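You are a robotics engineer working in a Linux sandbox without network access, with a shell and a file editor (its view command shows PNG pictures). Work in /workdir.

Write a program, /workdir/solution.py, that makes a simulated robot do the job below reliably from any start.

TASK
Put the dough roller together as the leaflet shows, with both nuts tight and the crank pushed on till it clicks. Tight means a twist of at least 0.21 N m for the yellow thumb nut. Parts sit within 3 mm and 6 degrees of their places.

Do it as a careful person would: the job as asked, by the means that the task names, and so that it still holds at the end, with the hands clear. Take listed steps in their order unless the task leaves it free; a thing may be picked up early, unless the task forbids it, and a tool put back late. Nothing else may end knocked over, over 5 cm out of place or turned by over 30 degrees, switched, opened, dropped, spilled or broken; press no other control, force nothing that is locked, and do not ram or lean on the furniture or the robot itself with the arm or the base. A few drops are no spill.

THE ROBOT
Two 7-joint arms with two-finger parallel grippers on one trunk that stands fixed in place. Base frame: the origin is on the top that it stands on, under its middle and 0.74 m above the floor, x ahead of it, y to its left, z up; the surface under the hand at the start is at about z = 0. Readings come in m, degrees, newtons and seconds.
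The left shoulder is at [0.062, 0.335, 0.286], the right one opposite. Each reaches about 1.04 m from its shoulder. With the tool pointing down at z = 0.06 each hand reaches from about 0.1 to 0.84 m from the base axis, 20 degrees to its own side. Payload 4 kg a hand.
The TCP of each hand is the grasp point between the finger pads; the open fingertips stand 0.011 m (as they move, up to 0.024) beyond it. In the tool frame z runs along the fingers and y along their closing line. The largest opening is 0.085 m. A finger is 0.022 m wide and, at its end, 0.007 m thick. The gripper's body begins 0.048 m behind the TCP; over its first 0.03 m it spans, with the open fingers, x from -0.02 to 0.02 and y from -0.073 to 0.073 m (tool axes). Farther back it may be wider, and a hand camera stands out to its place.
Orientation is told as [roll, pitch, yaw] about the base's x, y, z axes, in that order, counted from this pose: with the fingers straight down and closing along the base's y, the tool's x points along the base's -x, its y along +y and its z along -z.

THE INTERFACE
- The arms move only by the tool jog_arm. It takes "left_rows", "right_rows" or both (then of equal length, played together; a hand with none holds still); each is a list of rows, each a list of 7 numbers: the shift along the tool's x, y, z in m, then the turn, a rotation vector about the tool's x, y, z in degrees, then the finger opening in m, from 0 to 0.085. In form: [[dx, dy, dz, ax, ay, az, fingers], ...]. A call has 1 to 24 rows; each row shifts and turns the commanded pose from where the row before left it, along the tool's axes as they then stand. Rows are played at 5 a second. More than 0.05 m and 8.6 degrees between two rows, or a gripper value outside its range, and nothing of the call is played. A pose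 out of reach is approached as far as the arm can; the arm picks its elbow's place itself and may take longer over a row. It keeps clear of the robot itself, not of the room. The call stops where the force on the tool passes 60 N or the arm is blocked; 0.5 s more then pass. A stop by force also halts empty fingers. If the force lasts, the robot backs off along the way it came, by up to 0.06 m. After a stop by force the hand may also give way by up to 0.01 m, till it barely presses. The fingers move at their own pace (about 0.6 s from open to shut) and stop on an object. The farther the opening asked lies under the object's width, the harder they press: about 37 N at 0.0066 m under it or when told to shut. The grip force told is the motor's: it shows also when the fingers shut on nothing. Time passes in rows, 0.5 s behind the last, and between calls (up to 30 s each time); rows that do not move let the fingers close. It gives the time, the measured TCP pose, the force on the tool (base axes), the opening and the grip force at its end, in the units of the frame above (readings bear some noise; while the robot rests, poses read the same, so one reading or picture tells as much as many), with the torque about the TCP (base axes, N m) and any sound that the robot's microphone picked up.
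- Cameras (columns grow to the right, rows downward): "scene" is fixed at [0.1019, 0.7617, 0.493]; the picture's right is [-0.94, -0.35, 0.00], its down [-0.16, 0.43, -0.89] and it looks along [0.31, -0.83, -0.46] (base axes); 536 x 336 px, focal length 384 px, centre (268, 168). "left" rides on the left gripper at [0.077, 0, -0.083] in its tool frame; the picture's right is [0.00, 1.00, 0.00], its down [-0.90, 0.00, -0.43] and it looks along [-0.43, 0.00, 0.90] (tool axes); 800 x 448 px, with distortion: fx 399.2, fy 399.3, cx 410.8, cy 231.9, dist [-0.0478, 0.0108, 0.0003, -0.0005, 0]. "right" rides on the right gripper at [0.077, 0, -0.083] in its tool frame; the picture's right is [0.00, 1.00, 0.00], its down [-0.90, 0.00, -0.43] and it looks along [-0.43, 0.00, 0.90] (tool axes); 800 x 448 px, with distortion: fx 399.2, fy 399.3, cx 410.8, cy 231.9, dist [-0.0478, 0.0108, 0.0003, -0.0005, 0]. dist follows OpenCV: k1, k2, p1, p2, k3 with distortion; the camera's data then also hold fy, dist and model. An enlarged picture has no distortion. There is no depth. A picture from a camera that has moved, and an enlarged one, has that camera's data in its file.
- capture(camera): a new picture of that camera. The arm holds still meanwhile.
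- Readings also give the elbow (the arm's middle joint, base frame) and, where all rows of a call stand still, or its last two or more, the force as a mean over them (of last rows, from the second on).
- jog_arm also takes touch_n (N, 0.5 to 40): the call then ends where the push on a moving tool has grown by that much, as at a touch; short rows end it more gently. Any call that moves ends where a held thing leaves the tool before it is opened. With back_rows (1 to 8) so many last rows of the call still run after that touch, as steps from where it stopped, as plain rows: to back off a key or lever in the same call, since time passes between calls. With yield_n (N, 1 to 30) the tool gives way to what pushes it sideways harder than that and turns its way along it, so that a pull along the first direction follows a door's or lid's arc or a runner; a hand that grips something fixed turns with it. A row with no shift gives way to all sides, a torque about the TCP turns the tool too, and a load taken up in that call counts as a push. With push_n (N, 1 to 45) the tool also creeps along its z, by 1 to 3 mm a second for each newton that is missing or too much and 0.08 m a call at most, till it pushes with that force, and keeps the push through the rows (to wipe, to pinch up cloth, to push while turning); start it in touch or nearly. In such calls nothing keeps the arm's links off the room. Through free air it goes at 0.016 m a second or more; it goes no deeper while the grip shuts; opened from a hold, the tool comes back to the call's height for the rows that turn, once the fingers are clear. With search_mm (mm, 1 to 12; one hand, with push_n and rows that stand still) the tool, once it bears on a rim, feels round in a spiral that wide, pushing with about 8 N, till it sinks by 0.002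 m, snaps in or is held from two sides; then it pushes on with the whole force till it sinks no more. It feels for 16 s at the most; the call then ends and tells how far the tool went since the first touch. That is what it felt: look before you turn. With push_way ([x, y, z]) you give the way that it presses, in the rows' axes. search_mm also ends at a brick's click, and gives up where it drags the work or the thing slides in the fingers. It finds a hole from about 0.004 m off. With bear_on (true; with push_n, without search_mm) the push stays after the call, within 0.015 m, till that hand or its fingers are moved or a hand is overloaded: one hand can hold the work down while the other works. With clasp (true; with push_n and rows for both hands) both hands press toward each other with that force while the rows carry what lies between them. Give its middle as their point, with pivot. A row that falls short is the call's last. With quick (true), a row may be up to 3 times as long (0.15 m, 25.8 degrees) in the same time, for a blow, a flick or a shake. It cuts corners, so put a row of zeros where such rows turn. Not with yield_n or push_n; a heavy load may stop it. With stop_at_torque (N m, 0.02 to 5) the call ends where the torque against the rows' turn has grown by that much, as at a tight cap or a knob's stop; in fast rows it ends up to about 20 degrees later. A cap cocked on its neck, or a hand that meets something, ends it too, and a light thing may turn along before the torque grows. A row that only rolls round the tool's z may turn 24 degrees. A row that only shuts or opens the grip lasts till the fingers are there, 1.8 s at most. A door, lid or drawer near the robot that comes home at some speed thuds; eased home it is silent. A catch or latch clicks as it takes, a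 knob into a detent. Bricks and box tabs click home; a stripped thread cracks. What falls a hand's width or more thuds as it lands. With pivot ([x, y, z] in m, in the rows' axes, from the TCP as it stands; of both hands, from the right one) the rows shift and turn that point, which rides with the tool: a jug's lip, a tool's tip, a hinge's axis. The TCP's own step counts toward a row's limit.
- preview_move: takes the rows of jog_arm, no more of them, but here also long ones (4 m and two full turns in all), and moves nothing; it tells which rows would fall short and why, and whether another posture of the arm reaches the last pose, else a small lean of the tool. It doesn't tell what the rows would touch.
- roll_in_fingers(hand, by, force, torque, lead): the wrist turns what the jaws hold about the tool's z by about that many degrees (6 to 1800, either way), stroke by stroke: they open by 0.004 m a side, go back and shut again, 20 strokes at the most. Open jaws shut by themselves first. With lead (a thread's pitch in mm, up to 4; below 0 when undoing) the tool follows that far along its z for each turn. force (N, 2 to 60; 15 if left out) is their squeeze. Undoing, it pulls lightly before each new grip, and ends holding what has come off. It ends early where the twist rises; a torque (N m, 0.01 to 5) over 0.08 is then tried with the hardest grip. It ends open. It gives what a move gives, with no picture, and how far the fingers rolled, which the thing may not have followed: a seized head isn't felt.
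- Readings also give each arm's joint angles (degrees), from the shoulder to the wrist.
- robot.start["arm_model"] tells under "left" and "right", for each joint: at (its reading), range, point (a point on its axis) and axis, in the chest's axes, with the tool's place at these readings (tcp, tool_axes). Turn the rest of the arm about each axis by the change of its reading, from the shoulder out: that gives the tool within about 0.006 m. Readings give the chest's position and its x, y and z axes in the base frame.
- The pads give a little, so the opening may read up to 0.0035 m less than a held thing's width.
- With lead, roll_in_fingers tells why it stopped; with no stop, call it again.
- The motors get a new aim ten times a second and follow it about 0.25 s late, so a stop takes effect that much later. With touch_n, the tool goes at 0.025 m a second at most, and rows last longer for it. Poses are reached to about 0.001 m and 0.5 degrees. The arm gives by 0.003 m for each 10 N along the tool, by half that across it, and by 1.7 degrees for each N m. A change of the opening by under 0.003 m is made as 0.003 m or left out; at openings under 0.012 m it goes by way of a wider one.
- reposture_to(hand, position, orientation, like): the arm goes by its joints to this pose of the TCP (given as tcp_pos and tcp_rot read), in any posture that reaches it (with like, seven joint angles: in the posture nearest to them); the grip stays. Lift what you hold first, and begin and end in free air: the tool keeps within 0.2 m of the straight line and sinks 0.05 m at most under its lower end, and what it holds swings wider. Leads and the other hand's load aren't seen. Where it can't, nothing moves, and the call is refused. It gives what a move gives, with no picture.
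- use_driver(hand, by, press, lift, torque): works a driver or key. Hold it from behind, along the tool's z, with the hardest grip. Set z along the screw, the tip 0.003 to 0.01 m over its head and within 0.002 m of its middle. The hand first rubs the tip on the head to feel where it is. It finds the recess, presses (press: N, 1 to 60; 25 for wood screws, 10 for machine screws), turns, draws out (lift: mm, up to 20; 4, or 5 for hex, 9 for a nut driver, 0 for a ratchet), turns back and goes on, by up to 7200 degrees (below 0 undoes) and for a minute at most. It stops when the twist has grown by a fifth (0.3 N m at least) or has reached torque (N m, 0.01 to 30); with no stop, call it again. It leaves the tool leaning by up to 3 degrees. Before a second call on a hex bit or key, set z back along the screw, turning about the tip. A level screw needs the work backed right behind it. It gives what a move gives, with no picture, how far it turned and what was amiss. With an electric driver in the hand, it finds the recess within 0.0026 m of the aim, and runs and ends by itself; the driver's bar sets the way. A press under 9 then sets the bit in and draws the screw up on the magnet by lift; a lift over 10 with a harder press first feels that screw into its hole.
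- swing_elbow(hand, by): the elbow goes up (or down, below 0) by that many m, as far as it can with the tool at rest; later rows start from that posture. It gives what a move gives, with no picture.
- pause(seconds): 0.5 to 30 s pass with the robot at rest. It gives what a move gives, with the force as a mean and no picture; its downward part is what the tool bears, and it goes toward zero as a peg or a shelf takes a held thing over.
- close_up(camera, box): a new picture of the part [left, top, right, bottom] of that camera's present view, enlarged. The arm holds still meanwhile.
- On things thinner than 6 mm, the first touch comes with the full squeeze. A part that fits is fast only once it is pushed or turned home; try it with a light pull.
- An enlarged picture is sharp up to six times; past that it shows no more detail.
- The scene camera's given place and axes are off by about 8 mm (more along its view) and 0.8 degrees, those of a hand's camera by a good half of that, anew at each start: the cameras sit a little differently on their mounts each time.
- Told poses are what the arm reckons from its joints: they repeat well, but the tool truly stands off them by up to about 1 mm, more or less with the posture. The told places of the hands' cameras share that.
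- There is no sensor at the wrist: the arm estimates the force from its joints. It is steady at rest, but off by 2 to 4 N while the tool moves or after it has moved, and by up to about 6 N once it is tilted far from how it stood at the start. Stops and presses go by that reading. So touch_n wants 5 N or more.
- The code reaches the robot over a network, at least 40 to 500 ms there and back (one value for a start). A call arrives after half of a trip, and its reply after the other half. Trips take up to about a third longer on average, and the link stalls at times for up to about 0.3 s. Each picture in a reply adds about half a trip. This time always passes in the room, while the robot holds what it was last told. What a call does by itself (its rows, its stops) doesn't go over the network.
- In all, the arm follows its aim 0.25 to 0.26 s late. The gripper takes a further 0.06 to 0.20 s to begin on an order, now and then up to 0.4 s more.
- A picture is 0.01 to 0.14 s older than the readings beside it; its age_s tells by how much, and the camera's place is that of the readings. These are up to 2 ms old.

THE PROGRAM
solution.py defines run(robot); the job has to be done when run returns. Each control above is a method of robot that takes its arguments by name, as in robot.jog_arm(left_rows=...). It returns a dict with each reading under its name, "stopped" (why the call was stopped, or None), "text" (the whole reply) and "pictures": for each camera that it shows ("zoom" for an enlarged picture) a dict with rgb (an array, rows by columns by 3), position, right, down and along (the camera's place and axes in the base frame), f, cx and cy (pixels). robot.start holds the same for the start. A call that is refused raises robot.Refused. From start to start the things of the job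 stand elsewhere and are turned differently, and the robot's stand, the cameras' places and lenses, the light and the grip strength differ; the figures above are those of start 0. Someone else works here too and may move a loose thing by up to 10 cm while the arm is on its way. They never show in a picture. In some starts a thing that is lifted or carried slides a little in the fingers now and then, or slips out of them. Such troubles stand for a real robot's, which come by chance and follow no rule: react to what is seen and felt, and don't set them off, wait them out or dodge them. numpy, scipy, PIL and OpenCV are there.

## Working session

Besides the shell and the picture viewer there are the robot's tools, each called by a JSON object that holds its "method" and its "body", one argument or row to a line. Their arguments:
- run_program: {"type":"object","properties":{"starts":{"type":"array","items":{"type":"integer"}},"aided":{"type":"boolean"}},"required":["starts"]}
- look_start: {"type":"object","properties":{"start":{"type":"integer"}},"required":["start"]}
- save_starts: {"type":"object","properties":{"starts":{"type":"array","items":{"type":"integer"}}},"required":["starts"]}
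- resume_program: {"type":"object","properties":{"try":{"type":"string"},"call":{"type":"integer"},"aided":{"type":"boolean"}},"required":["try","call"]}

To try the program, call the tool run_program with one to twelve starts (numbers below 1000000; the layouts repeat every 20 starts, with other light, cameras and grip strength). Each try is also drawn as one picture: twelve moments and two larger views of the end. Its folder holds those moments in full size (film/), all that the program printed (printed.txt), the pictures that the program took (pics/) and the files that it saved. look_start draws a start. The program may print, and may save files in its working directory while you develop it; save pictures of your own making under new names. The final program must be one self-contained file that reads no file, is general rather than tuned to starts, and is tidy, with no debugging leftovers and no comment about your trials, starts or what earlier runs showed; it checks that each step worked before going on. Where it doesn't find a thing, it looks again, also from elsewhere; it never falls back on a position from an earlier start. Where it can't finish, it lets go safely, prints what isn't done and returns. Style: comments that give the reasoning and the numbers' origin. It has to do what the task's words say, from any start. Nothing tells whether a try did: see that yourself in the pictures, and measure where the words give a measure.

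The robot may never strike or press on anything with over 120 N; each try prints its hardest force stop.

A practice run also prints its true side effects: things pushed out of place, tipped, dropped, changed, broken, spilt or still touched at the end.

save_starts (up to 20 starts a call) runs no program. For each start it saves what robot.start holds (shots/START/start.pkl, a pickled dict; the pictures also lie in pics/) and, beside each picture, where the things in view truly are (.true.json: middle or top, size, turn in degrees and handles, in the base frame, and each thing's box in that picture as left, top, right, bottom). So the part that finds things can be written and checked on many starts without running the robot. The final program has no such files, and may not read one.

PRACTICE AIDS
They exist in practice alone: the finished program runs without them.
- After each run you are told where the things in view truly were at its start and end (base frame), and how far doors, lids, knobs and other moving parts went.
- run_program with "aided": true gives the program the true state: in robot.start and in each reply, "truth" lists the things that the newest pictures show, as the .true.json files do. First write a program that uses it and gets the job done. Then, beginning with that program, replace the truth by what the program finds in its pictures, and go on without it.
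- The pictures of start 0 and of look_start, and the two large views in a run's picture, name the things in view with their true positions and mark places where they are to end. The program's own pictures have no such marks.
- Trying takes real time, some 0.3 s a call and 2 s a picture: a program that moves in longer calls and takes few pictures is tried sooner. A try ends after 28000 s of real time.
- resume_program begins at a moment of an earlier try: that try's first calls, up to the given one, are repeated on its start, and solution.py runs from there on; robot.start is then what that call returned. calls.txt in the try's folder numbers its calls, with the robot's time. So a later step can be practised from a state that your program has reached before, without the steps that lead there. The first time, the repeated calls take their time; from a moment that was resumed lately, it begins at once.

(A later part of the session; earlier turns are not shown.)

```bash
cd /workdir && cat src/d_arm.py src/f_cell.py src/j_job.py
```

```text
# ---------------------------------------------------------------- the arms

class Trouble(Exception):
    """Something did not go as meant."""


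class Hopeless(Trouble):
    """A trouble that another try will not mend."""


WIDE = 0.085
# The tool's pose at orientation [0, 0, 0], and the hand camera's in the tool's axes.
TOOL_DOWN = np.diag([-1.0, 1.0, -1.0, 1.0])
CAMERA_LEAN = 25.5
CAMERA = shift(0.077, 0, -0.083) @ turn(y=-CAMERA_LEAN) @ turn(z=90)
PICTURE_SIZE = np.array([800, 448])


@functools.cache
def hand_balls(opening_mm):
    """The gripper and its camera in the tool's axes. The links' sizes (mm) are those of a Robotiq 2F-85."""
    inner, tip = opening_mm / 2, fingertip(opening_mm * MM) / MM
    hinge = np.array([inner + 7.5, tip - 44.5])
    knuckle, pivot = hinge + [18, -6.5], np.array([30.6, -83])
    swing = np.radians(-7.4 + 46 * (85 - opening_mm) / 85)
    crank = pivot + 31.8 * np.array([np.cos(swing), np.sin(swing)])
    links = [((inner + 3.7, tip - 3.7), (inner + 3.7, tip - 34), 3.7, (-7.5, 0, 7.5)),
             ((inner + 6.5, tip - 22), hinge + [2, 0], 6, (-5, 5)), (hinge, knuckle, 7, (-7, 7)),
             (knuckle, crank, 8, (-6, 6)), (crank, pivot, 9, (-5, 5)), (hinge, (13.2, -77), 7, (-13, 0, 13))]
    balls = [beads((x, side * start[0], start[1]), (x, side * end[0], end[1]), radius)
             for start, end, radius, xs in links for x in xs for side in (1, -1)]
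    balls += [beads((0, -22, -82), (0, 22, -82), 21), beads((0, -8, -115), (0, 8, -115), 38),
              beads((50, 0, -110), (78, 0, -95), 20), beads((60, -30, -147), (60, 30, -147), 20), [[-38, 0, -99, 23]]]
    return np.vstack(balls) * MM


def vantage(point, distance, azimuth, elevation):
    """The tool's pose at which its camera looks at the point from that far, along that bearing and so steeply down."""
    pose = turn(z=azimuth) @ turn(y=elevation + CAMERA_LEAN - 90) @ TOOL_DOWN
    return shift(*(point - apply(pose @ CAMERA, [0, 0, distance]))) @ pose


class Arm:
    """One arm with its hand and camera. It is always used with joint 3 at zero: that keeps the elbow up, over the
    table and away from the walls."""

    # Some degrees inside the joints' ranges; beyond about 130 degrees of joint 7 the arm swings its elbow out.
    LOWEST = np.array([-165, -110, -90, 12, -90, -110, -132])
    HIGHEST = np.array([165, 110, 90, 141, 90, 113, 132])

    def __init__(self, cell, name):
        self.cell, self.name, self.side = cell, name, 1 if name == 'left' else -1
        start = cell.robot.start
        model = start['arm_model'][name]
        self.pivots = np.add(model['point'], start['chest position'])
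        self.axes, self.model_joints = np.array(model['axis']), np.array(model['at'])
        self.model_tool = shift(*np.add(model['tcp'], start['chest position']))
        self.model_tool[:3, :3] = Rotation.from_matrix(np.array(model['tool_axes']).T).as_matrix()
        # With all joints at zero the arm stands straight up, which shows its lengths and each joint's sense.
        pivots, axes, tool = self.chain(np.zeros(7))
        self.senses = np.sign(axes.sum(1))
        self.shoulder = np.append(pivots[0, :2], pivots[1, 2])
        self.lengths = np.diff([*pivots[1::2, 2], tool[2, 3]])
        self.straight = tool[:3, :3]
        self.lens = start['pictures'][name]
        self.optics, self.table_hue = NOMINAL_OPTICS, None
        # The opening last asked of the fingers.
        self.order = WIDE
        # What the hand carries, and that part's pose in the tool's axes.
        self.load = self.held = None
        self.park_at(self.shoulder[1])

    def park_at(self, y):
        """Where the hand waits: well above the things on the table, with joint 7 near the middle of its range."""
        self.park = shift(0.30, y, 0.40) @ turn(z=180) @ TOOL_DOWN

    def reading(self, what):
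        return np.array(self.cell.reading[f'{self.name}_{what}'])

    @property
    def pose(self):
        pose = shift(*self.reading('tcp_pos'))
        pose[:3, :3] = Rotation.from_euler('xyz', self.reading('tcp_rot'), degrees=True).as_matrix()
        return pose @ TOOL_DOWN

    @property
    def joints(self):
        return self.reading('joint angles')

    @property
    def opening(self):
        return float(np.clip(self.reading('grip_width'), 0, WIDE))

    def chain(self, joints):
        """The joints' pivots and axes, and the tool's pose."""
        pose, pivots, axes = np.eye(4), [], []
        for pivot, axis, angle in zip(self.pivots, self.axes, joints - self.model_joints):
            pivots.append(apply(pose, pivot))
            axes.append(pose[:3, :3] @ axis)
            link = turn(*axis * angle)
            link[:3, 3] = pivot - link[:3, :3] @ pivot
            pose = pose @ link
        return np.array(pivots), np.array(axes), pose @ self.model_tool

    def solve(self, pose):
        """Joint angles for the tool's pose, or None where it is out of reach."""
        upper, fore, hand = self.lengths
        x, y, z = apply(pose, [0, 0, -hand]) - self.shoulder
        cosine = (x * x + y * y + z * z - upper ** 2 - fore ** 2) / (2 * upper * fore)
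        if abs(cosine) > 1:
            return None
        bend = np.arccos(cosine)
        lift = np.arctan2(np.hypot(x, y), z) - np.arctan2(fore * np.sin(bend), upper + fore * cosine)
        bearing = np.arctan2(y, x)
        forearm = turn(z=np.degrees(bearing)) @ turn(y=np.degrees(lift + bend))
        wrist = forearm[:3, :3].T @ pose[:3, :3] @ self.straight.T
        way = 1 if wrist[0, 2] >= 0 else -1
        angles = [bearing, lift, 0, bend, np.arctan2(way * wrist[1, 2], way * wrist[0, 2]),
                  way * np.arccos(np.clip(wrist[2, 2], -1, 1)), np.arctan2(way * wrist[2, 1], -way * wrist[2, 0])]
        joints = np.degrees(angles) * self.senses
        return joints if np.all((joints >= self.LOWEST) & (joints <= self.HIGHEST)) else None

    def balls(self, joints, opening=None, tool=None):
        """The arm in three lots: its column and upper arm, its forearm and wrist, its hand."""
        pivots, _, reckoned = self.chain(joints)
        tool = reckoned if tool is None else tool
        shoulder, elbow, wrist = self.shoulder, pivots[3], pivots[5]
        near = np.vstack([beads(shoulder * [1, 1, 0], shoulder, 0.05), beads(shoulder, elbow, 0.05), [[*shoulder, 0.07]]])
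        far = np.vstack([[[*elbow, 0.07], [*wrist, 0.06]], beads(elbow, wrist, 0.045),
                         beads(wrist, apply(tool, [0, 0, -0.16]), 0.044)])
        return near, far, placed(tool, hand_balls(round((self.opening if opening is None else opening) / MM)))

    def outline_balls(self):
        """The whole arm as it stands now."""
        return np.vstack(self.balls(self.joints, tool=self.pose))

    # ---- moving

    def jog(self, rows, **how):
        """Play the rows; tells whether they ran to their end."""
        for first in range(0, len(rows), 24):
            if self.cell.act('jog_arm', **{f'{self.name}_rows': rows[first:first + 24]}, **how)['stopped']:
                return False
        return True

    def rows(self, target, step):
        """Rows along the straight line to the target, each of this length and 8 degrees at the most."""
        start = self.pose
        way, twist = target[:3, 3] - start[:3, 3], rotvec(inv(start) @ target)
        count = int(max(np.linalg.norm(way) / step, np.linalg.norm(twist) / 8)) + 1
        return [[*map(float, way / count @ (start @ turn(*twist * k / count))[:3, :3]), *map(float, twist / count),
                 self.order] for k in range(count)]

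    def line(self, target, step=0.025):
        """A straight move through free air."""
        if not self.jog(self.rows(target, step)) or np.linalg.norm(self.pose[:3, 3] - target[:3, 3]) > 0.006:
            raise Trouble(f"the {self.name} hand stopped short: {self.cell.reading['stopped']}")

    def home_in(self, target):
        """A short exact move. Friction leaves the hand up to a millimetre off its aim, so the rest is made up for."""
        for _ in range(4):
            if np.linalg.norm(self.pose[:3, 3] - target[:3, 3]) < 0.55 * MM:
                break
            self.line(target, 0.01)

    def feel(self, target, newtons=8, step=0.004):
        """A slow straight move that ends at a touch; tells whether it got there without one."""
        return self.jog(self.rows(target, step), touch_n=newtons)

    def hold_still(self, rows=1, **how):
        return self.jog([[0, 0, 0, 0, 0, 0, self.order]] * rows, **how)

    def work_in(self, way, newtons):
        """Push along that way (base axes) and feel round in a spiral till what is held sinks in."""
        self.hold_still(push_n=newtons, search_mm=3, push_way=(way @ self.pose[:3, :3]).tolist())

    def set_opening(self, opening):
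        self.order = float(np.clip(opening, 0, WIDE))
        self.hold_still(2)

    def swing(self, target):
        """Go by the joints, each turning evenly to its angle for the target."""
        orientation = Rotation.from_matrix((target @ TOOL_DOWN)[:3, :3]).as_euler('xyz', degrees=True)
        reply = self.cell.act('reposture_to', hand=self.name, position=target[:3, 3].tolist(),
                              orientation=orientation.tolist(), like=self.solve(target).tolist())
        if np.linalg.norm(self.pose[:3, 3] - target[:3, 3]) > 0.01:
            raise Trouble(f"the {self.name} arm stopped on its way: {reply['stopped']}")

    # ---- looking

    def look(self, points=None):
        """A picture from the hand's camera; given points, one enlarged to hold them."""
        self.cell.settle()
        if points is None:
            picture = self.cell.robot.capture(camera=self.name)['pictures'][self.name]
        else:
            local = apply(inv(self.pose @ CAMERA @ self.optics.mount), points)
            pixels = local[:, :2] / np.maximum(local[:, 2:], 0.02) * self.lens['f'] + [self.lens['cx'], self.lens['cy']]
            low, high = np.clip([pixels.min(0), pixels.max(0)], 0, PICTURE_SIZE)
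            half = PICTURE_SIZE / 2 * np.clip(((high - low) / PICTURE_SIZE).max(), 1 / 6, 1)
            middle = np.clip((low + high) / 2, half, PICTURE_SIZE - half)
            window = [int(round(edge)) for edge in (*middle - half, *middle + half)]
            picture = self.cell.robot.close_up(camera=self.name, box=window)['pictures']['zoom']
        view = View(picture, self.optics, self.table_hue)
        view.robot = np.vstack([arm.outline_balls() for arm in self.cell.arms])
        # The camera's own housing is behind its lens.
        view.robot = view.robot[np.linalg.norm(view.robot[:, :3] - view.told[:3, 3], axis=1) > view.robot[:, 3] + 0.02]
        return view


# ---------------------------------------------------------------- the workplace

# The mast between the arms (mm): its round foot, its neck, its bracket and its pole, which leans back by 12 degrees.
MAST = Shape([box((-47, 47), (-30, 30), (0, 48)), box((-30, 30), (-47, 47), (0, 48)), box((-40, 40), (-40, 40), (0, 48)),
              box((-38, 38), (-28, 28), (48, 85)), box((-130, 74), (-27, 27), (84, 108)),
              *[box((-15 - 0.21 * z, 36 - 0.21 * z), (-16, 16), (z, z + 140)) for z in range(108, 800, 140)]])


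class Cell:
    """The robot, and what is known of the things around it."""

    def __init__(self, robot):
        self.robot, self.reading, self.still = robot, robot.start, False
        self.arms = [Arm(self, name) for name in ('left', 'right')]
        self.frame = self.table = None
        self.walls, self.fixtures = [], [(MAST, np.eye(4))]
        self.loose, self.mounted, self.sounds = [], [], []

    def act(self, control, **arguments):
        try:
            self.reading = getattr(self.robot, control)(**arguments)
        except self.robot.Refused as refusal:
            raise Trouble(f'{control} was refused: {refusal}') from refusal
        self.still = False
        if self.reading.get('heard'):
            self.sounds.append(str(self.reading['heard']))
        return self.reading

    def settle(self):
        """The arm creeps for a second after a move, and a picture is older than its readings."""
        if not self.still:
            self.act('pause', seconds=1.2)
            self.still = True

    def other(self, arm):
        return self.arms[arm is self.arms[0]]

    def bodies(self, without=None):
        frame = [] if self.frame is None else [(FRAME, self.frame)]
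        return self.fixtures + frame + [part.body for part in self.loose + self.mounted if part is not without]

    def move_frame(self, pose):
        for part in self.mounted:
            part.pose = levelled(pose) @ inv(self.frame) @ part.pose
        self.frame = levelled(pose)

    def assembly(self):
        """The frame with all that has been mounted, as one shape."""
        return Shape(FRAME.solids + [Solid(apply(inv(self.frame) @ part.pose, solid.corners) / MM, solid.rounding / MM, solid.shade)
                                     for part in self.mounted for solid in part.kind.shape.solids])

    def set_table(self, limits):
        """The walls rise where the table ends, on the right and on the far side."""
        self.table = limits
        right, far = limits[0, 1] / MM, limits[1, 0] / MM
        self.walls = [(Shape([box((-1000, 1000), (right - 200, right), (0, 1500)),
                              box((far, far + 200), (-1000, 1000), (0, 1500))]), np.eye(4))]
        for arm in self.arms:
            arm.park_at(max(arm.side * 0.47, limits[0, 1] + 0.14))

    def on_table(self, point, margin=0.015):
        return np.all(point[:2] > self.table[0] + margin) and np.all(point[:2] < self.table[1] - margin)

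    def over_foot(self, point):
        return np.all(np.abs(apply(inv(self.frame), point)[:2]) < FRAME.half[:2])

    def gap(self, arm, joints, bodies, others, opening=None, tool=None):
        """How far the arm at these joints keeps from the bodies, from the other arm's balls and from itself."""
        near, far, hand = arm.balls(joints, opening, tool)
        # The links' outlines are known less well than the hand's, hence 10 mm more for them.
        links = np.vstack([near, far]) + [0, 0, 0, 0.01]
        whole = np.vstack([links, hand])
        return min(gap_to_bodies(whole, bodies + self.walls), gap_to_balls(whole, others) - 0.01, gap_to_balls(hand, near) - 0.01,
                   (far[:, 2] - far[:, 3]).min() - 0.01)

    def way_gap(self, arm, poses):
        """The least gap, load included, along the way through these poses, and the greatest that its ends allow."""
        stops = [arm.joints] + [arm.solve(pose) for pose in poses]
        if any(joints is None for joints in stops):
            return -1.0, 0.0
        bodies, others, gaps = self.bodies(), self.other(arm).outline_balls(), []
        for start, end in itertools.pairwise(stops):
            for joints in np.linspace(start, end, int(np.abs(end - start)[:6].max() / 2.5 + abs(end - start)[6] / 12) + 2):
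                tool = arm.chain(joints)[2]
                gap = min(self.gap(arm, joints, bodies, others), tool[2, 3] - 0.03)
                if arm.load:
                    load = placed(tool @ arm.held, arm.load.kind.balls)
                    robot = np.vstack([others, arm.balls(joints)[0]])
                    gap = min(gap, gap_to_bodies(load, bodies + self.walls), gap_to_balls(load, robot), load[:, 2].min())
                gaps.append(gap)
        return min(gaps), min(gaps[0], gaps[-1])

    def travel(self, arm, target):
        """Bring the hand through free air to the target: directly, or else over the top of things."""
        def overhead(pose, z):
            lifted = raised(pose, max(z - pose[2, 3], 0))
            if arm.solve(lifted) is None:
                # Straight above is out of reach, so turn the hand upright at an easy distance from the shoulder.
                out = apply(pose, [0, 0, -arm.lengths[2]])[:2] - arm.shoulder[:2]
                out *= np.clip(np.linalg.norm(out), 0.3, 0.45) / np.linalg.norm(out)
                across = np.degrees(np.arctan2(pose[1, 1], pose[0, 1]))
                lifted = shift(*(arm.shoulder[:2] + out), z) @ turn(z=across - 90) @ TOOL_DOWN
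            return lifted

        if arm.solve(target) is None:
            raise Trouble(f'the {arm.name} hand cannot reach there')
        start, heights = arm.pose, (0.18, 0.26, 0.33, 0.40)
        routes = [[target]] + [[overhead(start, z), overhead(target, z), target] for z in heights]
        routes += [[overhead(start, z), arm.park, overhead(target, z), target] for z in heights]
        spares = []
        for route in routes:
            least, allowed = self.way_gap(arm, route)
            # 30 mm leave room for a load that hangs askew; where the ends are tighter, the way may be as tight.
            spares.append(least - min(0.03, allowed - 0.002))
            if spares[-1] >= 0:
                break
        if max(spares) < -0.012:
            raise Trouble(f'no clear way for the {arm.name} hand')
        for pose in routes[int(np.argmax(spares))]:
            way = inv(arm.pose) @ pose
            if np.linalg.norm(rotvec(way)) > 5 or np.linalg.norm(pose[:2, 3] - arm.pose[:2, 3]) > 0.02:
                arm.swing(pose)
            elif np.linalg.norm(way[:3, 3]) > 0.002:
                arm.line(pose)

    def send_home(self, arm):
        if np.linalg.norm(arm.pose[:3, 3] - arm.park[:3, 3]) > 0.02:
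            self.travel(arm, arm.park)

    def take_turn(self, arm):
        """One arm works at a time; the other waits at its side."""
        self.send_home(self.other(arm))

    def unfold(self):
        """From any starting posture to the parking places, above the 0.27 m of the leaflet."""
        for arm in self.arms:
            arm.line(raised(arm.pose, max(0.39 - arm.pose[2, 3], 0)))
        # The hand that is farther out to its side goes first, so that it is out of the other's way.
        for arm in sorted(self.arms, key=lambda arm: -arm.side * arm.pose[1, 3]):
            arm.swing(arm.park)


# ---------------------------------------------------------------- the job

TRIES = 12


def mount(survey, step):
    """Do one step of the leaflet, starting afresh after each trouble."""
    cell, failures, handling = survey.cell, collections.Counter(), None
    for _ in range(TRIES):
        try:
            # A part that has been lost is first looked for where the hand was.
            near = handling and handling.arm.pose[:3, 3]
            if handling and handling.recover():
                return
            handling = None
            parts = survey.parts(step.kind, near)
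            plan = Planner(cell, step, failures).best(parts)
            handling = {NUT: Screwing, CRANK: Cranking}.get(step.kind, Handling)(survey, step, plan)
            if handling.carry_out():
                return
            handling = None
        except Hopeless:
            raise
        except Trouble as trouble:
            print(f'Trouble: {trouble}.')
            if handling and not isinstance(trouble, Moved):
                failures[handling.arm, id(handling.grip)] += 1
    if not (handling and handling.recover()):
        raise Trouble(f'the {step.kind.name} could not be mounted')


def clear_hands(cell):
    for arm in cell.arms:
        try:
            cell.send_home(arm)
        except Trouble as trouble:
            print(f'Trouble: {trouble}.')


def run(robot):
    cell, done = Cell(robot), 0
    try:
        survey = Survey(cell)
        survey.begin()
        for step in STEPS:
            mount(survey, step)
            done += 1
        print('The dough roller is put together.')
    except Trouble as trouble:
        print(f'Stopped: {trouble}. Not mounted:', ', '.join(step.kind.name for step in STEPS[done:]))
    clear_hands(cell)
```

```bash
cd /workdir && cat src/e_find.py src/g_survey.py src/h_plan.py
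```

```text
# ---------------------------------------------------------------- finding things by colour and outline

def hues(rgb):
    """Red and blue against green, as logarithms: shade cancels out, and a colour cast only shifts them."""
    logs = np.log(rgb + 8)
    return logs[..., [0, 2]] - logs[..., 1:2]


def table_hue(views):
    """The brown table fills most of the upper half of a picture from above."""
    return np.median(np.vstack([hues(view.rgb[60:280:3, 100:700:3]).reshape(-1, 2) for view in views]), axis=0)


def colour_masks(view):
    """Which pixels have each shade. The limits lie in the gaps between the materials' hues, taken from the table's."""
    red, blue = np.moveaxis(hues(view.rgb) - view.table_hue, -1, 0)
    masks = {'green': (red < -0.32) & (blue < 0.22), 'blue': (blue > 0.3) & (red < -0.05),
             'red': (red > 0.28) & (blue > -0.35), 'yellow': (blue < -0.14) & (red + 0.45 * blue < -0.19),
             'table': (np.abs(red) < 0.12) & (np.abs(red + blue) < 0.09)}
    masks['yellow'] &= ~masks['green']
    masks['wood'] = (red + blue < -0.13) & (blue < -0.1) & ~masks['yellow'] & ~masks['green']
    masks['white'] = masks['steel'] = masks['dark'] = (red < -0.11) & (red > -0.32) & (blue > -0.06) & (blue < 0.3)
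    return masks


def blobs(mask):
    """(area, middle pixel, mask) of each patch, the largest first."""
    mask = cv2.morphologyEx(mask.astype(np.uint8), cv2.MORPH_OPEN, np.ones((3, 3), np.uint8))
    mask = cv2.morphologyEx(mask, cv2.MORPH_CLOSE, np.ones((5, 5), np.uint8))
    _, labels, stats, middles = cv2.connectedComponentsWithStats(mask)
    for label in 1 + np.argsort(-stats[1:, cv2.CC_STAT_AREA]):
        yield stats[label, cv2.CC_STAT_AREA], middles[label], labels == label


class Stencil:
    """A shape's silhouette and a thin ring round it, drawn coarsely, to be laid over a colour mask."""

    def __init__(self, view, shape, pose, scale, shades):
        polygons = list(view.polygons(shape, pose))
        self.corner = np.floor(np.min([polygon.min(0) for polygon, _ in polygons], axis=0) * scale) - 4
        size = (np.max([polygon.max(0) for polygon, _ in polygons], axis=0) * scale - self.corner + 5).astype(int)
        whole = filled([polygon * scale - self.corner for polygon, _ in polygons], size)
        self.inner = filled([polygon * scale - self.corner for polygon, shade in polygons if shade in shades], size)
        self.ring = cv2.dilate(whole, np.ones((7, 7), np.uint8)) - cv2.dilate(whole, np.ones((3, 3), np.uint8))


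class Evidence:
    """Where one picture shows a shade, where it shows something else, and where it is blind."""

    def __init__(self, view, shade, screens):
        if view.masks is None:
            view.masks, view.robot_mask = colour_masks(view), view.paint_robot(0.002)
        view.screens = screens
        self.shades = {other for other, mask in view.masks.items() if mask is view.masks[shade]}
        # The shade counts even over a known thing, unless that thing may have the same shade.
        covered, alike = (cv2.dilate(mask, np.ones((5, 5), np.uint8)) | view.robot_mask > 0
                          for mask in view.paint(screens, self.shades | {''}))
        self.view, self.mask = view, view.masks[shade] & ~alike
        blind = covered & ~self.mask
        self.layers = np.dstack([self.mask, ~blind]).astype(np.float32)

    def shows(self, shape, pose, share=0.33):
        """Whether that share of the shape or more would be in sight there."""
        return self.view.faces(shape, pose) and self.overlap(shape, [pose], 0)[0][1] > share

    def overlap(self, shape, poses, reach):
        """Each pose slid level, by up to reach pixels, to where its silhouette covers the shade best: a list of
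        (intersection over union, share in sight, pose)."""
        view = self.view
        depth = apply(inv(view.pose) @ poses[0], shape.middle)[2]
        # Some 50 cells across the shape are enough, and quick.
        scale = min(1.0, 25 * depth / (view.f * shape.radius))
        small = cv2.resize(self.layers, None, fx=scale, fy=scale, interpolation=cv2.INTER_AREA)
        reach, results = int(reach * scale), []
        for pose in poses:
            stencil = Stencil(view, shape, pose, scale, self.shades)
            cut = np.array([[1, 0, reach - stencil.corner[0]], [0, 1, reach - stencil.corner[1]]], np.float32)
            window = cv2.warpAffine(small, cut, np.add(stencil.inner.shape[::-1], 2 * reach), flags=cv2.INTER_NEAREST)
            hit, seen, spilt = (cv2.matchTemplate(np.ascontiguousarray(window[..., layer]), kernel.astype(np.float32), cv2.TM_CCORR)
                                for layer, kernel in ((0, stencil.inner), (1, stencil.inner), (0, stencil.ring)))
            area = max(float(stencil.inner.sum()), 1.0)
            # Hidden stretches count a little against a place, or a speck at the picture's rim would do.
            score = hit / (seen + 2 * spilt + 0.2 * (area - seen))
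            row, column = np.unravel_index(score.argmax(), score.shape)
            middle = apply(pose, shape.middle)
            moved = view.on_level(view.project(middle) + np.array([column - reach, row - reach]) / scale, middle[2])
            results.append((score[row, column], seen[row, column] / area, shift(*(moved - middle)) @ pose))
        return results


# score (0..1) is for colour and outline together, sharpness for the outline alone.
Sighting = collections.namedtuple('Sighting', 'score sharpness kind pose')


def judged(evidences, kind, pose, reach_mm, slack=spread(5, 0, 0, 8)):
    """The pose fitted to all pictures that show its place."""
    shape = kind.shape
    evidences = [each for each in evidences if each.shows(shape, pose)]
    if not evidences:
        return Sighting(0.0, 0.0, kind, pose)
    pose, sharpness = fit([each.view for each in evidences], shape, pose, slack, reach_mm, 150)
    overlaps, seen = np.array([each.overlap(shape, [pose], 0)[0][:2] for each in evidences]).T
    return Sighting(np.average(overlaps, weights=seen ** 2 + 1e-6) * np.sqrt(sharpness * seen.max()), sharpness, kind, pose)


def best_of(sightings):
    return max(sightings, key=lambda sighting: sighting.score)


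def confirms(sighting):
    """Whether a part is where it is expected. Steel mirrors its surroundings, so a clear outline will do."""
    return sighting.score > 0.25 or sighting.sharpness > 0.55


def rejudged(evidences, kind, pose):
    """The best sighting about a pose. A fit may settle on a neighbouring edge, so it is begun from all round."""
    middle = shift(*apply(pose, kind.shape.middle))
    # From afar the feed table and the steel roller look much the same either way round.
    poses = [pose] + [middle @ turn(z=180) @ inv(middle) @ pose] * (kind in (FEED, STEEL))
    best = best_of(judged(evidences, kind, pose, 6) for pose in poses)
    if best.score < 0.68:
        nudges = [shift(*turn(z=heading(pose) + angle)[:3, 0] * 0.006) for angle in range(0, 360, 90)]
        best = best_of([best] + [judged(evidences, kind, nudge @ pose, 4) for nudge in nudges for pose in poses])
    return best


def guesses(evidence, kind, rests, pixel, reach):
    """The likelier ways for a part of this kind to lie at that pixel."""
    trials = []
    for rest in rests:
        middle = apply(rest, kind.shape.middle)
        spot = evidence.view.on_level(pixel, middle[2])
        poses = [shift(*spot[:2]) @ turn(z=yaw) @ shift(*-middle[:2]) @ rest for yaw in kind.headings(rest)]
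        found = sorted(evidence.overlap(kind.shape, poses, reach), key=lambda result: -result[0])
        trials += found[:4 if rest is kind.rests[0] else 2]
    least = max(0.3, max(overlap for overlap, _, _ in trials) - 0.15)
    found = [judged([evidence], kind, pose, 3 + 40 * kind.shape.radius) for overlap, _, pose in trials if overlap > least]
    least = max([0.2] + [0.7 * sighting.score for sighting in found])
    return [sighting for sighting in found if sighting.score > least]


def sightings(views, screens, kind, rests, wanted):
    """What the pictures show of this kind, beside the screens and at the places that wanted(point) allows."""
    evidences, single = [Evidence(view, kind.shade, screens) for view in views], []
    for evidence in evidences:
        for area, pixel, _ in itertools.takewhile(lambda blob: blob[0] > 40, blobs(evidence.mask)):
            view = evidence.view
            spot = view.on_level(pixel, 0.015)
            size = view.f * kind.shape.radius / max(apply(inv(view.pose), spot)[2], 0.05)
            # A silhouette covers from an eighth to most of the circle round its shape; patches may run together.
            if 0.2 < area / size ** 2 < 12 and wanted(spot):
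                single += guesses(evidence, kind, rests, pixel, max(0.5 * size, np.sqrt(area) - size))
    # A second picture settles what one leaves open, such as a roller's height or a corner taken for a block.
    tried = []
    for sighting in sorted(single, key=lambda sighting: -sighting.score):
        if not any(kind.same(sighting.pose, pose, 0.005, 10) for pose in tried):
            tried.append(sighting.pose)
    found = [judged(evidences, kind, pose, 3) for pose in tried]
    return [each for each in found if each.score > 0.25 and wanted(apply(each.pose, kind.shape.middle))]


def find_frame(view, shape=FRAME):
    """The frame is the largest green thing; shape includes what has been mounted on it."""
    evidence = Evidence(view, 'green', [])
    for area, pixel, _ in blobs(evidence.mask):
        if area > 3000:
            poses = [shift(*view.on_level(pixel, 0.03)[:2]) @ turn(z=yaw) for yaw in range(0, 360, 10)]
            for _ in range(2):
                poses = [pose for _, _, pose in sorted(evidence.overlap(shape, poses, 40), key=lambda r: -r[0])[:6]]
            pose, quality = max((fit([view], shape, pose, spread(10, 6, 0.6, 5), 12) for pose in poses), key=lambda r: r[1])
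            return levelled(pose) if quality > 0.45 else None
        break
    return None


def find_leaflet(view):
    """The leaflet is the large pale patch beyond the parts; its lower edge tells where it stands."""
    mask = colour_masks(view)['white'] & (view.paint_robot(0.008) == 0)
    for area, _, patch in blobs(mask):
        if area < 4000:
            break
        columns = np.flatnonzero(patch.any(0))
        lowest = patch.shape[0] - 1 - patch[::-1, columns].argmax(0)
        edge = view.on_level(np.column_stack([columns, lowest]), 0.003)[:, :2]
        # The longest straight stretch of the patch's near rim, tried for every degree of heading.
        best = None
        for yaw in range(-30, 31):
            local = edge @ turn(z=yaw)[:2, :2]
            on_line = local[np.abs(local[:, 0] - np.percentile(local[:, 0], 5)) < 0.004]
            if best is None or len(on_line) > len(best[1]):
                best = yaw, on_line
        yaw, line = best
        if abs(np.ptp(line[:, 1]) - 2 * LEAFLET.half[1]) < 0.02:
            pose = turn(z=yaw) @ shift(line[:, 0].mean(), (line[:, 1].min() + line[:, 1].max()) / 2, 0.003)
            return pose @ turn(y=LEAFLET_LEAN)
    return None


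def table_limits(views):
    """(lowest, highest) x and y of the table's top, as far as the pictures show it."""
    xs, ys = np.arange(-0.2, 0.9, 0.005), np.arange(-0.9, 0.9, 0.005)
    grid = np.stack(np.meshgrid(xs, ys, [0.0], indexing='ij'), -1)[:, :, 0]
    brown = np.zeros(grid.shape[:2], bool)
    for view in views:
        pixels = view.project(grid)
        mask = colour_masks(view)['table'] & (view.paint_robot(0.002) == 0)
        brown |= view.inside(pixels) & (view.sample(mask.astype(np.float32), pixels) > 0.5)
    # Opening with a 35 mm square drops specks and stripes of like colour; the table is the largest patch left.
    _, _, top = next(blobs(cv2.morphologyEx(brown.astype(np.uint8), cv2.MORPH_OPEN, np.ones((7, 7), np.uint8))))
    rows, columns = xs[top.sum(1) > 30], ys[top.sum(0) > 30]
    return np.array([[rows[0], columns[0]], [rows[-1], columns[-1]]])


# ---------------------------------------------------------------- keeping track of the things

KIT = collections.Counter(step.kind for step in STEPS)


def overlapping(part, other):
    """Two parts cannot be in one place: true where either reaches 3 mm into the other's boxes, seen from above."""
    def reaches(a, b):
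        points = apply(a.pose, a.kind.balls[:, :3])
        points[:, 2] += b.middle[2] - a.middle[2]
        return b.kind.shape.distance(b.pose, np.vstack([points, [*a.middle[:2], b.middle[2]]])).min() < -3 * MM

    return np.linalg.norm(part.middle[:2] - other.middle[:2]) < 0.015 or reaches(part, other) or reaches(other, part)


class Survey:
    """Finds the frame and the parts, and keeps the list of loose parts up to date."""

    def __init__(self, cell):
        self.cell = cell
        # Kinds of which a part has fallen or gone missing, and so may lie any way up.
        self.upset = set()

    def look_from(self, arm, poses, points=None):
        """Pictures from those of the poses that the arm can get to."""
        for pose in poses:
            joints = arm.solve(pose)
            if joints is not None:
                self.cell.take_turn(arm)
                if self.cell.gap(arm, joints, self.cell.bodies(), self.cell.other(arm).outline_balls()) > 0.015:
                    self.cell.travel(arm, pose)
                    yield arm.look(points)

    def begin(self):
        cell = self.cell
        cell.unfold()
        # Two pictures from half a metre cover an arm's half of the table, from the arm's foot to the far wall.
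        views = {}
        for arm in cell.arms:
            y = arm.side * 0.25
            views[arm] = list(self.look_from(arm, [vantage([0.40, y, 0], 0.55, 180, 90), vantage([0.12, y, 0], 0.52, 180, 70)]))
            arm.table_hue = table_hue(views[arm])
            for view in views[arm]:
                view.table_hue = arm.table_hue
        limits = table_limits(sum(views.values(), []))
        # Toward the robot the floor has the table's colour; the table ends with the mast's foot.
        limits[0, 0] = -0.08
        cell.set_table(limits)
        leaflet = None
        for arm, y in zip(itertools.cycle(cell.arms[::-1]), (0, 0, -0.12, 0.12)):
            for view in self.look_from(arm, [vantage([0.42, y, 0], 0.5, 180, 82)]):
                views[arm].append(view)
                cell.frame = find_frame(view) if cell.frame is None else cell.frame
                leaflet = find_leaflet(view) if leaflet is None else leaflet
            if cell.frame is not None and leaflet is not None:
                break
        else:
            raise Trouble('the frame or the leaflet is not to be seen')
        cell.fixtures.append((LEAFLET, leaflet))
        for arm in cell.arms[::-1]:
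            self.calibrate(arm)
            for view in views[arm]:
                view.correct(arm.optics)
        self.notice(sum(views.values(), []))
        self.search(list(KIT))
        rollers = [part.pose for part in cell.loose if part.kind in (STEEL, WOOD) and part.kind.rank(part.pose) == 0]
        if len(rollers) == 2:
            middle = (rollers[0][:2, 3] + rollers[1][:2, 3]) / 2
            cell.fixtures.append((ROLLER_REST, shift(*middle) @ turn(z=heading(rollers[0]))))

    def calibrate(self, arm):
        """Look at the frame from all round: that shows how the camera truly sits on the hand."""
        cell = self.cell
        bearing = np.degrees(np.arctan2(*(cell.frame[:3, 3] - arm.shoulder)[1::-1]))
        poses = [vantage(apply(cell.frame, [0.01, 0, 0.12]), 0.3, bearing + azimuth, elevation)
                 for azimuth, elevation in ((90, 64.5), (180, 64.5), (180, 90), (180, 52), (270, 64.5))]
        views = list(self.look_from(arm, poses, apply(cell.frame, FRAME.corners)))
        fits = [(view, *fit([view], FRAME, cell.frame, spread(10, 8, 1, 1), 16)) for view in views]
        fits = [(view, pose) for view, pose, quality in fits if quality > 0.5]
        if len(fits) < 3:
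            raise Trouble(f'the {arm.name} camera does not see the frame well')
        arm.optics, place, _ = calibrate([view for view, _ in fits], FRAME, [pose for _, pose in fits])
        cell.move_frame(place)

    def check_frame(self):
        """Find the frame anew, in case it has been moved."""
        cell = self.cell
        for arm in cell.arms[::-1]:
            for view in self.look_from(arm, [vantage(cell.frame[:3, 3], 0.5, azimuth, 80) for azimuth in (180, 120, 240)]):
                if (pose := find_frame(view, cell.assembly())) is not None:
                    return cell.move_frame(pose)
        raise Trouble('the frame is not to be seen')

    def missing(self, kind):
        cell = self.cell
        known = cell.loose + cell.mounted + [arm.load for arm in cell.arms if arm.load]
        return KIT[kind] - sum(part.kind is kind for part in known)

    def notice(self, views, target=None):
        """Check the loose parts that these pictures should show, and take up those that are new in them.

        The target is checked even if the fingers hide most of it."""
        cell, confirmed = self.cell, []
        for part in list(cell.loose):
            evidences = [Evidence(view, part.kind.shade, cell.bodies(part)) for view in views if view.faces(*part.body)]
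            if any(evidence.shows(*part.body, 0.33 if part is target else 0.6) for evidence in evidences):
                if confirms(sighting := rejudged(evidences, part.kind, part.pose)):
                    part.pose = sighting.pose
                    confirmed.append(part)
                else:
                    cell.loose.remove(part)
        found = [sighting for kind in KIT if self.missing(kind) or any(part.kind is kind for part in cell.loose)
                 for sighting in self.sight(views, kind, cell.on_table)]
        for score, _, kind, pose in sorted(found, key=lambda sighting: -sighting.score):
            new = Part(kind, pose, kind in self.upset)
            if any(overlapping(new, part) for part in cell.loose):
                continue
            if not self.missing(kind):
                # One more than the kit has: then one that is out of sight has been moved here, by 10 cm at the most.
                moved = [part for part in cell.loose if part.kind is kind and part not in confirmed
                         and np.linalg.norm(part.middle - new.middle) < 0.12]
                if score < 0.5 or not moved:
                    continue
                cell.loose.remove(moved[0])
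            cell.loose.append(new)
            confirmed.append(new)

    def sight(self, views, kind, wanted):
        cell = self.cell
        if kind not in self.upset:
            return sightings(views, cell.bodies(), kind, kind.rests[:1], wanted)
        on_foot = [raised(rest, FOOT_TOP * MM) for rest in kind.rests]
        return (sightings(views, cell.bodies(), kind, kind.rests, wanted)
                + sightings(views, cell.bodies(), kind, on_foot, lambda spot: wanted(spot) and cell.over_foot(spot)))

    def examine(self, part):
        """Settle which way up a part lies, with enlarged pictures from three sides."""
        cell, kind, middle = self.cell, part.kind, part.middle
        views = []
        for arm in sorted(cell.arms, key=lambda arm: -arm.side * middle[1]):
            poses = [vantage(middle, 0.22 + kind.shape.radius, azimuth, 58) for azimuth in (180, 90, 270, 135, 225, 45, 315, 0)]
            views += itertools.islice(self.look_from(arm, poses, cube(middle, kind.shape.radius + 0.015)), 3 - len(views))
        cell.loose.remove(part)
        self.upset.add(kind)
        if found := self.sight(views, kind, lambda spot: np.linalg.norm((spot - middle)[:2]) < kind.shape.radius + 0.02):
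            cell.loose.append(Part(kind, best_of(found).pose))

    def parts(self, kind, near=None):
        """The loose parts of a kind, after a search for any that is missing."""
        for _ in range(3):
            self.search([kind], near)
            doubtful = [part for part in self.cell.loose if part.kind is kind and part.doubtful]
            for part in doubtful:
                self.examine(part)
            if not doubtful or not self.missing(kind):
                break
        return [part for part in self.cell.loose if part.kind is kind]

    def search(self, kinds, near=None):
        """Look closer, place after place, till no part of these kinds is missing."""
        cell = self.cell
        stations = []
        for arm in cell.arms:
            side = arm.side
            # Round the arm's foot and by the mast first: they hide most from above.
            for (x, y), azimuth, elevation in (((0.08, 0.5), 120, 62), ((0.08, 0.03), 215, 65), ((0.1, 0.2), 250, 70),
                                               ((0.25, 0.1), 180, 80), ((0.25, 0.42), 180, 80),
                                               ((0.45, 0.1), 180, 80), ((0.45, 0.42), 180, 80)):
                spot = np.array([x, side * y, 0])
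                stations.append((arm, spot, vantage(spot, 0.42, side * azimuth, elevation)))
        if near is not None:
            stations = [(arm, near, vantage(near * [1, 1, 0], 0.33, azimuth, 75)) for azimuth in (180, 110, 250)
                        for arm in cell.arms if arm.side * near[1] > -0.15] + stations
            stations.sort(key=lambda station: np.linalg.norm(station[1] - near))
        for any_way_up in (False, True):
            if any_way_up:
                self.upset.update(kind for kind in kinds if self.missing(kind))
            for arm, _, pose in stations:
                if not any(self.missing(kind) for kind in kinds):
                    return
                for view in self.look_from(arm, [pose]):
                    self.notice([view])


# ---------------------------------------------------------------- choosing a hand and a grip

# How to take a part: clearance is how far the fingers open beyond it on either side.
Take = collections.namedtuple('Take', 'cost arm part grip clearance')
# Where to bring it: to a goal in the frame, to be let go that high above it; or else to a pose on the table.
Plan = collections.namedtuple('Plan', 'cost take goal slide table_pose')
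# How high the hand stays above a part to look at it, and how far each finger opens to let one go.
HOVER, RELEASE = 0.07, 0.004


class Planner:
    """Rates the ways to do one step, as things stand. A cost of 1 is about as bad as a lean of 25 degrees."""

    def __init__(self, cell, step, failures):
        self.cell, self.step, self.failures = cell, step, failures
        # The other arm waits at its parking place meanwhile.
        self.others = {cell.other(arm): np.vstack(arm.balls(arm.solve(arm.park), WIDE)) for arm in cell.arms}
        self.seatings = {}

    def gap(self, arm, tool, opening, bodies):
        """How far the arm keeps from everything with its tool there; -1 where that is out of reach."""
        joints = arm.solve(tool)
        return -1.0 if joints is None else self.cell.gap(arm, joints, bodies, self.others[arm], opening, tool)

    @staticmethod
    def posture_cost(arm, tool):
        """An upright hand near its shoulder is placed most exactly, and joints at their limits cannot correct."""
        joints = arm.solve(tool)
        room = np.minimum(joints - arm.LOWEST, arm.HIGHEST - joints).min()
        return (tilt_of(tool) / 25) ** 2 + max(12 - room, 0) / 6 + np.linalg.norm(tool[:2, 3] - arm.shoulder[:2])

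    def take(self, arm, part, pose, grip):
        """How to take the part, or set it down, at that pose on the table; None where it can't be done."""
        tool = pose @ grip.pose
        # Fingers that lean across their closing line would push the part along the table.
        if tool[2, 2] > -0.45 or abs(tool[2, 1]) > 0.15 or arm.solve(tool) is None:
            return None
        hand, bodies, takes = placed(tool, hand_balls(round(grip.width / MM))), self.cell.bodies(part), []
        if (hand[:, 2] - hand[:, 3]).min() < 1.5 * MM:
            return None
        for clearance in (0.010, 0.005):
            gap, opening = 0.1, min(grip.width + 2 * clearance, WIDE)
            for height in (0, 0.025, 0.05, HOVER + 0.01):
                gap = min(gap, self.gap(arm, raised(tool, height), opening, bodies)) if gap > 0.003 else gap
            if gap > 0.003:
                cost = self.posture_cost(arm, tool) + max(0.015 - gap, 0) / 0.004 + (0.010 - clearance) / 0.005
                takes.append(Take(cost + 3 * self.failures[arm, id(grip)], arm, part, grip, clearance))
            if not -0.008 < gap < 0.015:
                break
        return min(takes, key=lambda take: take.cost, default=None)

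    def seating(self, arm, grip):
        """The best (cost, goal, slide) for a part that is held so, or None."""
        if (arm, id(grip)) not in self.seatings:
            rated = [found for goal in self.step.goals if (found := self.rate_goal(arm, grip, goal))]
            self.seatings[arm, id(grip)] = min(rated, key=lambda found: found[0], default=None)
        return self.seatings[arm, id(grip)]

    def rate_goal(self, arm, grip, goal):
        frame, bodies = self.cell.frame, self.cell.bodies()
        tools = [frame @ at(*waypoint) @ goal @ grip.pose for waypoint in self.step.waypoints]
        gap = min(self.gap(arm, tool, grip.width, bodies) for tool in tools)
        for slide in np.arange(0, self.step.slide + 1, 2) * MM if gap > 0.003 else ():
            tool = raised(frame @ goal @ grip.pose, slide)
            if min(self.gap(arm, tool, grip.width + spare, bodies) for spare in (2 * RELEASE, 0)) > 0.0025:
                return self.posture_cost(arm, tool) + slide / 0.015 + max(0.010 - gap, 0) / 0.004, goal, slide
        return None

    def direct(self, part, pose):
        """The best way to take the part from that pose straight to its seat, or None."""
        plans = []
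        for arm, grip in itertools.product(self.cell.arms, part.kind.grips):
            if (take := self.take(arm, part, pose, grip)) and (seating := self.seating(arm, grip)):
                plans.append(Plan(take.cost + seating[0], take, *seating[1:], None))
        return min(plans, key=lambda plan: plan.cost, default=None)

    def free_spots(self, arm, part):
        """Places with room for the part and an open hand, at a handy distance from the arm's shoulder."""
        grid = np.array([(x, y, 0.02) for x in np.arange(0.12, 0.52, 0.02) for y in np.arange(-0.6, 0.61, 0.02)])
        grid = grid[[self.cell.on_table(point, 0.16) for point in grid]]
        room = np.min([shape.distance(pose, grid) for shape, pose in self.cell.bodies(part)], axis=0) - part.kind.shape.radius
        reach = np.linalg.norm(grid[:, :2] - arm.shoulder[:2], axis=1)
        merit = np.minimum(room, 0.07) - 0.3 * np.abs(reach - 0.38) - 0.03 * np.linalg.norm(grid - part.middle, axis=1)
        spots = []
        for index in np.argsort(-merit):
            if room[index] > 0.01 and all(np.linalg.norm(grid[index, :2] - spot) > 0.07 for spot in spots):
                spots.append(grid[index, :2])
        return spots[:3]

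    def via_table(self, part):
        """The best way to set the part down where it is handier: in the open, or turned to a better rest."""
        kind, plans = part.kind, []
        takes = [take for arm, grip in itertools.product(self.cell.arms, kind.grips + kind.spare_grips)
                 if (take := self.take(arm, part, part.pose, grip))]
        onward = {}
        for rank in range(max(kind.rank(part.pose), 1)):
            rest = kind.rests[rank] if kind not in (STEEL, WOOD) else kind.rests[-1]
            middle = apply(rest, kind.shape.middle)
            for take in sorted(takes, key=lambda take: take.cost):
                if plans and take.cost > min(plan.cost for plan in plans) - 3:
                    break
                for spot in self.free_spots(take.arm, part):
                    poses = [shift(*spot) @ turn(z=yaw) @ shift(*-middle[:2]) @ rest for yaw in range(0, 360, 30)]
                    downs = [(down.cost, yaw) for yaw, pose in enumerate(poses) if (down := self.take(take.arm, part, pose, take.grip))]
                    for cost, yaw in sorted(downs)[:2]:
                        if rank == 0 and (*spot, yaw) not in onward:
                            onward[*spot, yaw] = self.direct(part, poses[yaw])
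                        if rank > 0 or onward[*spot, yaw]:
                            later = onward[*spot, yaw].cost if rank == 0 else 10 * rank
                            plans.append(Plan(take.cost + cost + later, take, None, 0.0, poses[yaw]))
            if plans:
                break
        return min(plans, key=lambda plan: plan.cost, default=None)

    def best(self, parts):
        if not parts:
            raise Hopeless(f'the {self.step.kind.name} is nowhere to be seen')
        for way in (lambda part: self.direct(part, part.pose), self.via_table):
            if plans := [plan for part in parts if (plan := way(part))]:
                return min(plans, key=lambda plan: plan.cost)
        raise Hopeless(f'no hand can take the {self.step.kind.name} as it lies')
```

```bash
cd /workdir && cat tmp/spy.py tmp/tail_f.py; cat tmp/build.py; cat tmp/lg; cat tmp/ed.py
```

```text
import pickle,base64,traceback,time as _time
np.set_printoptions(precision=2,suppress=True,linewidth=220)
def log(*a): open('log.txt','a').write(' '.join(map(str,a))+'\n')
SHAPES={k.name:k.shape for k in KIT};SHAPES.update(frame=FRAME,mast=MAST,leaflet=LEAFLET,rest=ROLLER_REST)
KINDS={k.name:k for k in KIT};SNAME={id(v):k for k,v in SHAPES.items()}
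_View=View.__init__;VIEWS=[]
def _init(self,picture,*a):
    _View(self,picture,*a); self.picture=picture; self.n=SPY.n
View.__init__=_init
class Spy:
    def __init__(s,r,n=0,start=None):
        global SPY;SPY=s
        s._r=r; s.n=n; s.truth=[]; s.start=start or r.start; s.Refused=r.Refused
    def __getattr__(s,n):
        f=getattr(s._r,n)
        def g(**k):
            try: r=f(**k)
            except s._r.Refused as e: log('REFUSED',n,e); s.n+=1; raise
            s.n+=1
            if 'truth' in r: s.truth=r['truth']
            h=k.get('hand') or ('left' if 'left_rows' in k else 'right' if 'right_rows' in k else None)
            ex={a:b for a,b in k.items() if a not in('hand','left_rows','right_rows','position','orientation','like')}
            if h and n!='preview_move':
                rows=k.get(h+'_rows')
                log(f'  #{s.n} t{r["time"]:.0f} {n[:3]} {h[0]}',len(rows) if rows else '',ex or '',(np.array(r[h+'_tcp_pos'])*1000).round(1),np.array(r[h+'_tcp_rot']),'F',np.array(r[h+'_contact_force']),'M',np.array(r[h+'_moment']),'w',round(r[h+'_grip_width']*1000,1),r[h+'_grip_force'],
                    {a:b for a,b in r.items() if b is not None and not a.startswith(('left','right','chest','stopped ')) and a not in('time','text','pictures','truth')} or '')
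            if 'search_mm' in k or n=='roll_in_fingers' or 'push_n' in k or 'sound' in r['text'].lower() or 'click' in r['text'].lower(): log('     TEXT',[l for l in r['text'].split('\n') if not l.startswith(('left_','right_','chest','time')) and 'joints allow' not in l])
            if n in('capture','close_up'): log(f'  #{s.n} {n}',ex)
            s.last=r
            return r
        return g
def save_view(v,bodies,tag):
    p={a:b for a,b in v.picture.items() if a!='rgb'};p['jpg']=cv2.imencode('.jpg',v.picture['rgb'],[1,95])[1]
    with open('fits.pkl','ab') as f: pickle.dump(dict(n=v.n,tag=tag,picture=p,pose=v.pose,f=v.f,hue=v.table_hue,robot=v.robot.astype(np.float32),bodies=[(SNAME.get(id(a),'frame'),b) for a,b in bodies],screens=[(SNAME[id(a)],b) for a,b in v.screens]),f)
def state(cell):
    st={k:v for k,v in SPY.start.items() if k not in('pictures','truth')};st['pictures']={c:{a:b for a,b in p.items() if a!='rgb'} for c,p in SPY.start['pictures'].items()}
    return dict(n=SPY.n,start=st,frame=cell.frame,table=cell.table,fixtures=[(SNAME[id(a)],b) for a,b in cell.fixtures],loose=[(p.kind.name,p.pose) for p in cell.loose],mounted=[(p.kind.name,p.pose) for p in cell.mounted],arms=[(tuple(a.optics),a.table_hue,a.order) for a in cell.arms])
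def snapshot(cell,tag):
    log('SNAP',tag,SPY.n)
    with open('states.pkl','ab') as f: pickle.dump((tag,state(cell)),f)
def restore(cell,st,reading):
    cell.reading=reading;cell.frame=st['frame'];cell.set_table(st['table']);cell.fixtures=[(SHAPES[a],b) for a,b in st['fixtures']]
    cell.loose=[Part(KINDS[a],b) for a,b in st['loose']];cell.mounted=[Part(KINDS[a],b) for a,b in st['mounted']]
    for a,(o,h,r) in zip(cell.arms,st['arms']): a.optics,a.table_hue,a.order=Optics(*o),h,r
_fit=fit;FITS=[]
def fit(views,shape,pose,slack,reach,count=300):
    out,q=_fit(views,shape,pose,slack,reach,count)
    if count==300 and reach<10 and (shape is FRAME or FITS.append(0) or len(FITS)%3==1):
        import sys
        log('    fit',sys._getframe(1).f_code.co_name,SNAME[id(shape)],'q',round(q,2),'moved',((out-pose)[:3,3]*1000),rotvec(out@inv(pose)))
        save_view(views[0],[(shape,out)],SNAME[id(shape)])
    return out,q
_rejudged=rejudged
def rejudged(ev,kind,pose):
    r=_rejudged(ev,kind,pose);JUDGED.append(f'{kind.name[:5]}:{r.score:.2f}')
    return r
JUDGED=[]
_notice=Survey.notice
def notice(self,views,*a):
    before={id(p):(p.kind.name,p.middle) for p in self.cell.loose};t0=_time.process_time()
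    r=_notice(self,views,*a);now={id(p) for p in self.cell.loose}
    log('    notice',f'{_time.process_time()-t0:.1f}s',[JUDGED.pop(0) for _ in list(JUDGED)],'lost',[v for k,v in before.items() if k not in now],'new',[(p.kind.name,p.middle*1000,p.kind.rank(p.pose)) for p in self.cell.loose if id(p) not in before],'shifted',[(p.kind.name,(p.middle-before[id(p)][1])*1000) for p in self.cell.loose if id(p) in before and np.linalg.norm(p.middle-before[id(p)][1])>.002])
    for v in views: v.screens=[];save_view(v,[p.body for p in self.cell.loose],'notice')
    return r
Survey.notice=notice
def logtruth(word):
    for t in SPY.truth:
        if word in t['name']: log('    TRUTH',t['name'],t['centre'],t['yaw'],t['tilt'])

_print=print
def print(*a): log('PRINT',*a);_print(*a)
_mount=mount
def mount(survey,step):
    i=[s is step for s in STEPS].index(True);log('STEP',i,step.kind.name);_mount(survey,step);snapshot(survey.cell,f's{i+1}')
_begin=Survey.begin
def begin(self): _begin(self);snapshot(self.cell,'s0')
Survey.begin=begin
_best=Planner.best
def best(self,parts):
    t0=_time.process_time();plan=_best(self,parts)
    log('PLAN',self.step.kind.name,plan.take.arm.name,round(plan.cost,1),plan.take.part.middle*1000,'rank',self.step.kind.rank(plan.take.part.pose),'tilt',round(tilt_of(plan.take.part.pose@plan.take.grip.pose)),'slide',plan.slide,'table' if plan.goal is None else '',f'{_time.process_time()-t0:.1f}s');return plan
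Planner.best=best
_judged=judged;INS=[]
def judged(ev,kind,pose,reach,*a):
    r=_judged(ev,kind,pose,reach,*a)
    if a:INS.append((r,ev[0].view))
    return r
_inspect=Handling.inspect
def inspect(self):
    INS.clear();p=_inspect(self)
    for v in {id(v):v for _,v in INS}.values():
        b=max((r for r,w in INS if w is v),key=lambda r:r.score+r.sharpness);save_view(v,[(self.kind.shape,b.pose)],'inspect');log('    VIEW',v.n,round(b.score,2),round(b.sharpness,2))
    log('INSPECT',self.kind.name,None if p is None else ((p-self.plan.goal)[:3,3]*1000,rotvec(p@inv(self.plan.goal))),'frame',self.cell.frame[:2,3]*1000,round(heading(self.cell.frame),1));logtruth(self.kind.name[:4]);logtruth('frame');return p
Handling.inspect=inspect
_insert=Handling.insert
def insert(self,*a):
    try:_insert(self,*a)
    finally:log('OFF',self.off_seat())
Handling.insert=insert
_examine=Survey.examine
def examine(self,part):
    _examine(self,part);p=self.cell.loose[-1];log('EXAMINE',part.kind.name,part.middle*1000,'->',p.kind.name,p.middle*1000,p.kind.rank(p.pose),round(heading(p.pose)));logtruth(part.kind.name[:4])
Survey.examine=examine
_run=run
def run(robot):
    try:
        if STATE is None: return _run(Spy(robot))
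        cell=Cell(Spy(robot,STATE['n'],STATE['start']));restore(cell,STATE,robot.start);survey=Survey(cell)
        try:
            for step in STEPS[len(cell.mounted):]: mount(survey,step)
        except Trouble as t: print('Stopped',t)
        clear_hands(cell)
    except Exception: log(traceback.format_exc());print('CRASH')
import glob,sys,pickle,base64
a=sys.argv[1:]
s=''.join(open(f).read() for f in sorted(glob.glob('/workdir/src/*.py')))
st=None
if a and a[0]=='-r':
    with open(a[1]+'/states.pkl','rb') as f:
        while True:
            tag,st=pickle.load(f)
            if tag==a[2]:break
    print('resume at call',st['n']);a=a[3:]
for f in a: s+='\n\n'+open(f).read()
if a: s+='\nSTATE='+(f'pickle.loads(base64.b64decode({base64.b64encode(pickle.dumps(st))!r}))' if st else 'None')+'\n'
open('/workdir/solution.py','w').write(s)
#!/bin/bash
# lg rundir [width]: compact log
/workdir/tmp/cl 400 < $1/log.txt | grep -v -e ' capture ' -e ' close_up ' -e 'TEXT \[\]' | sed -E "s/ M \[[^]]*\]//; s/.push_way.: \[[^]]*\]//; s/lost \[\] //; s/new \[\] //; s/shifted \[\]//; s/array//g" | cut -c1-${2:-200}
def sub(f,a,b,n=1):
    f='/workdir/'+f;s=open(f).read(); assert a in s,(f,a); open(f,'w').write(s.replace(a,b,n))
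def between(f,a,b,new):
    f='/workdir/'+f;s=open(f).read();i=s.index(a);j=s.index(b,i) if b else len(s);open(f,'w').write(s[:i]+new+s[j:])
```

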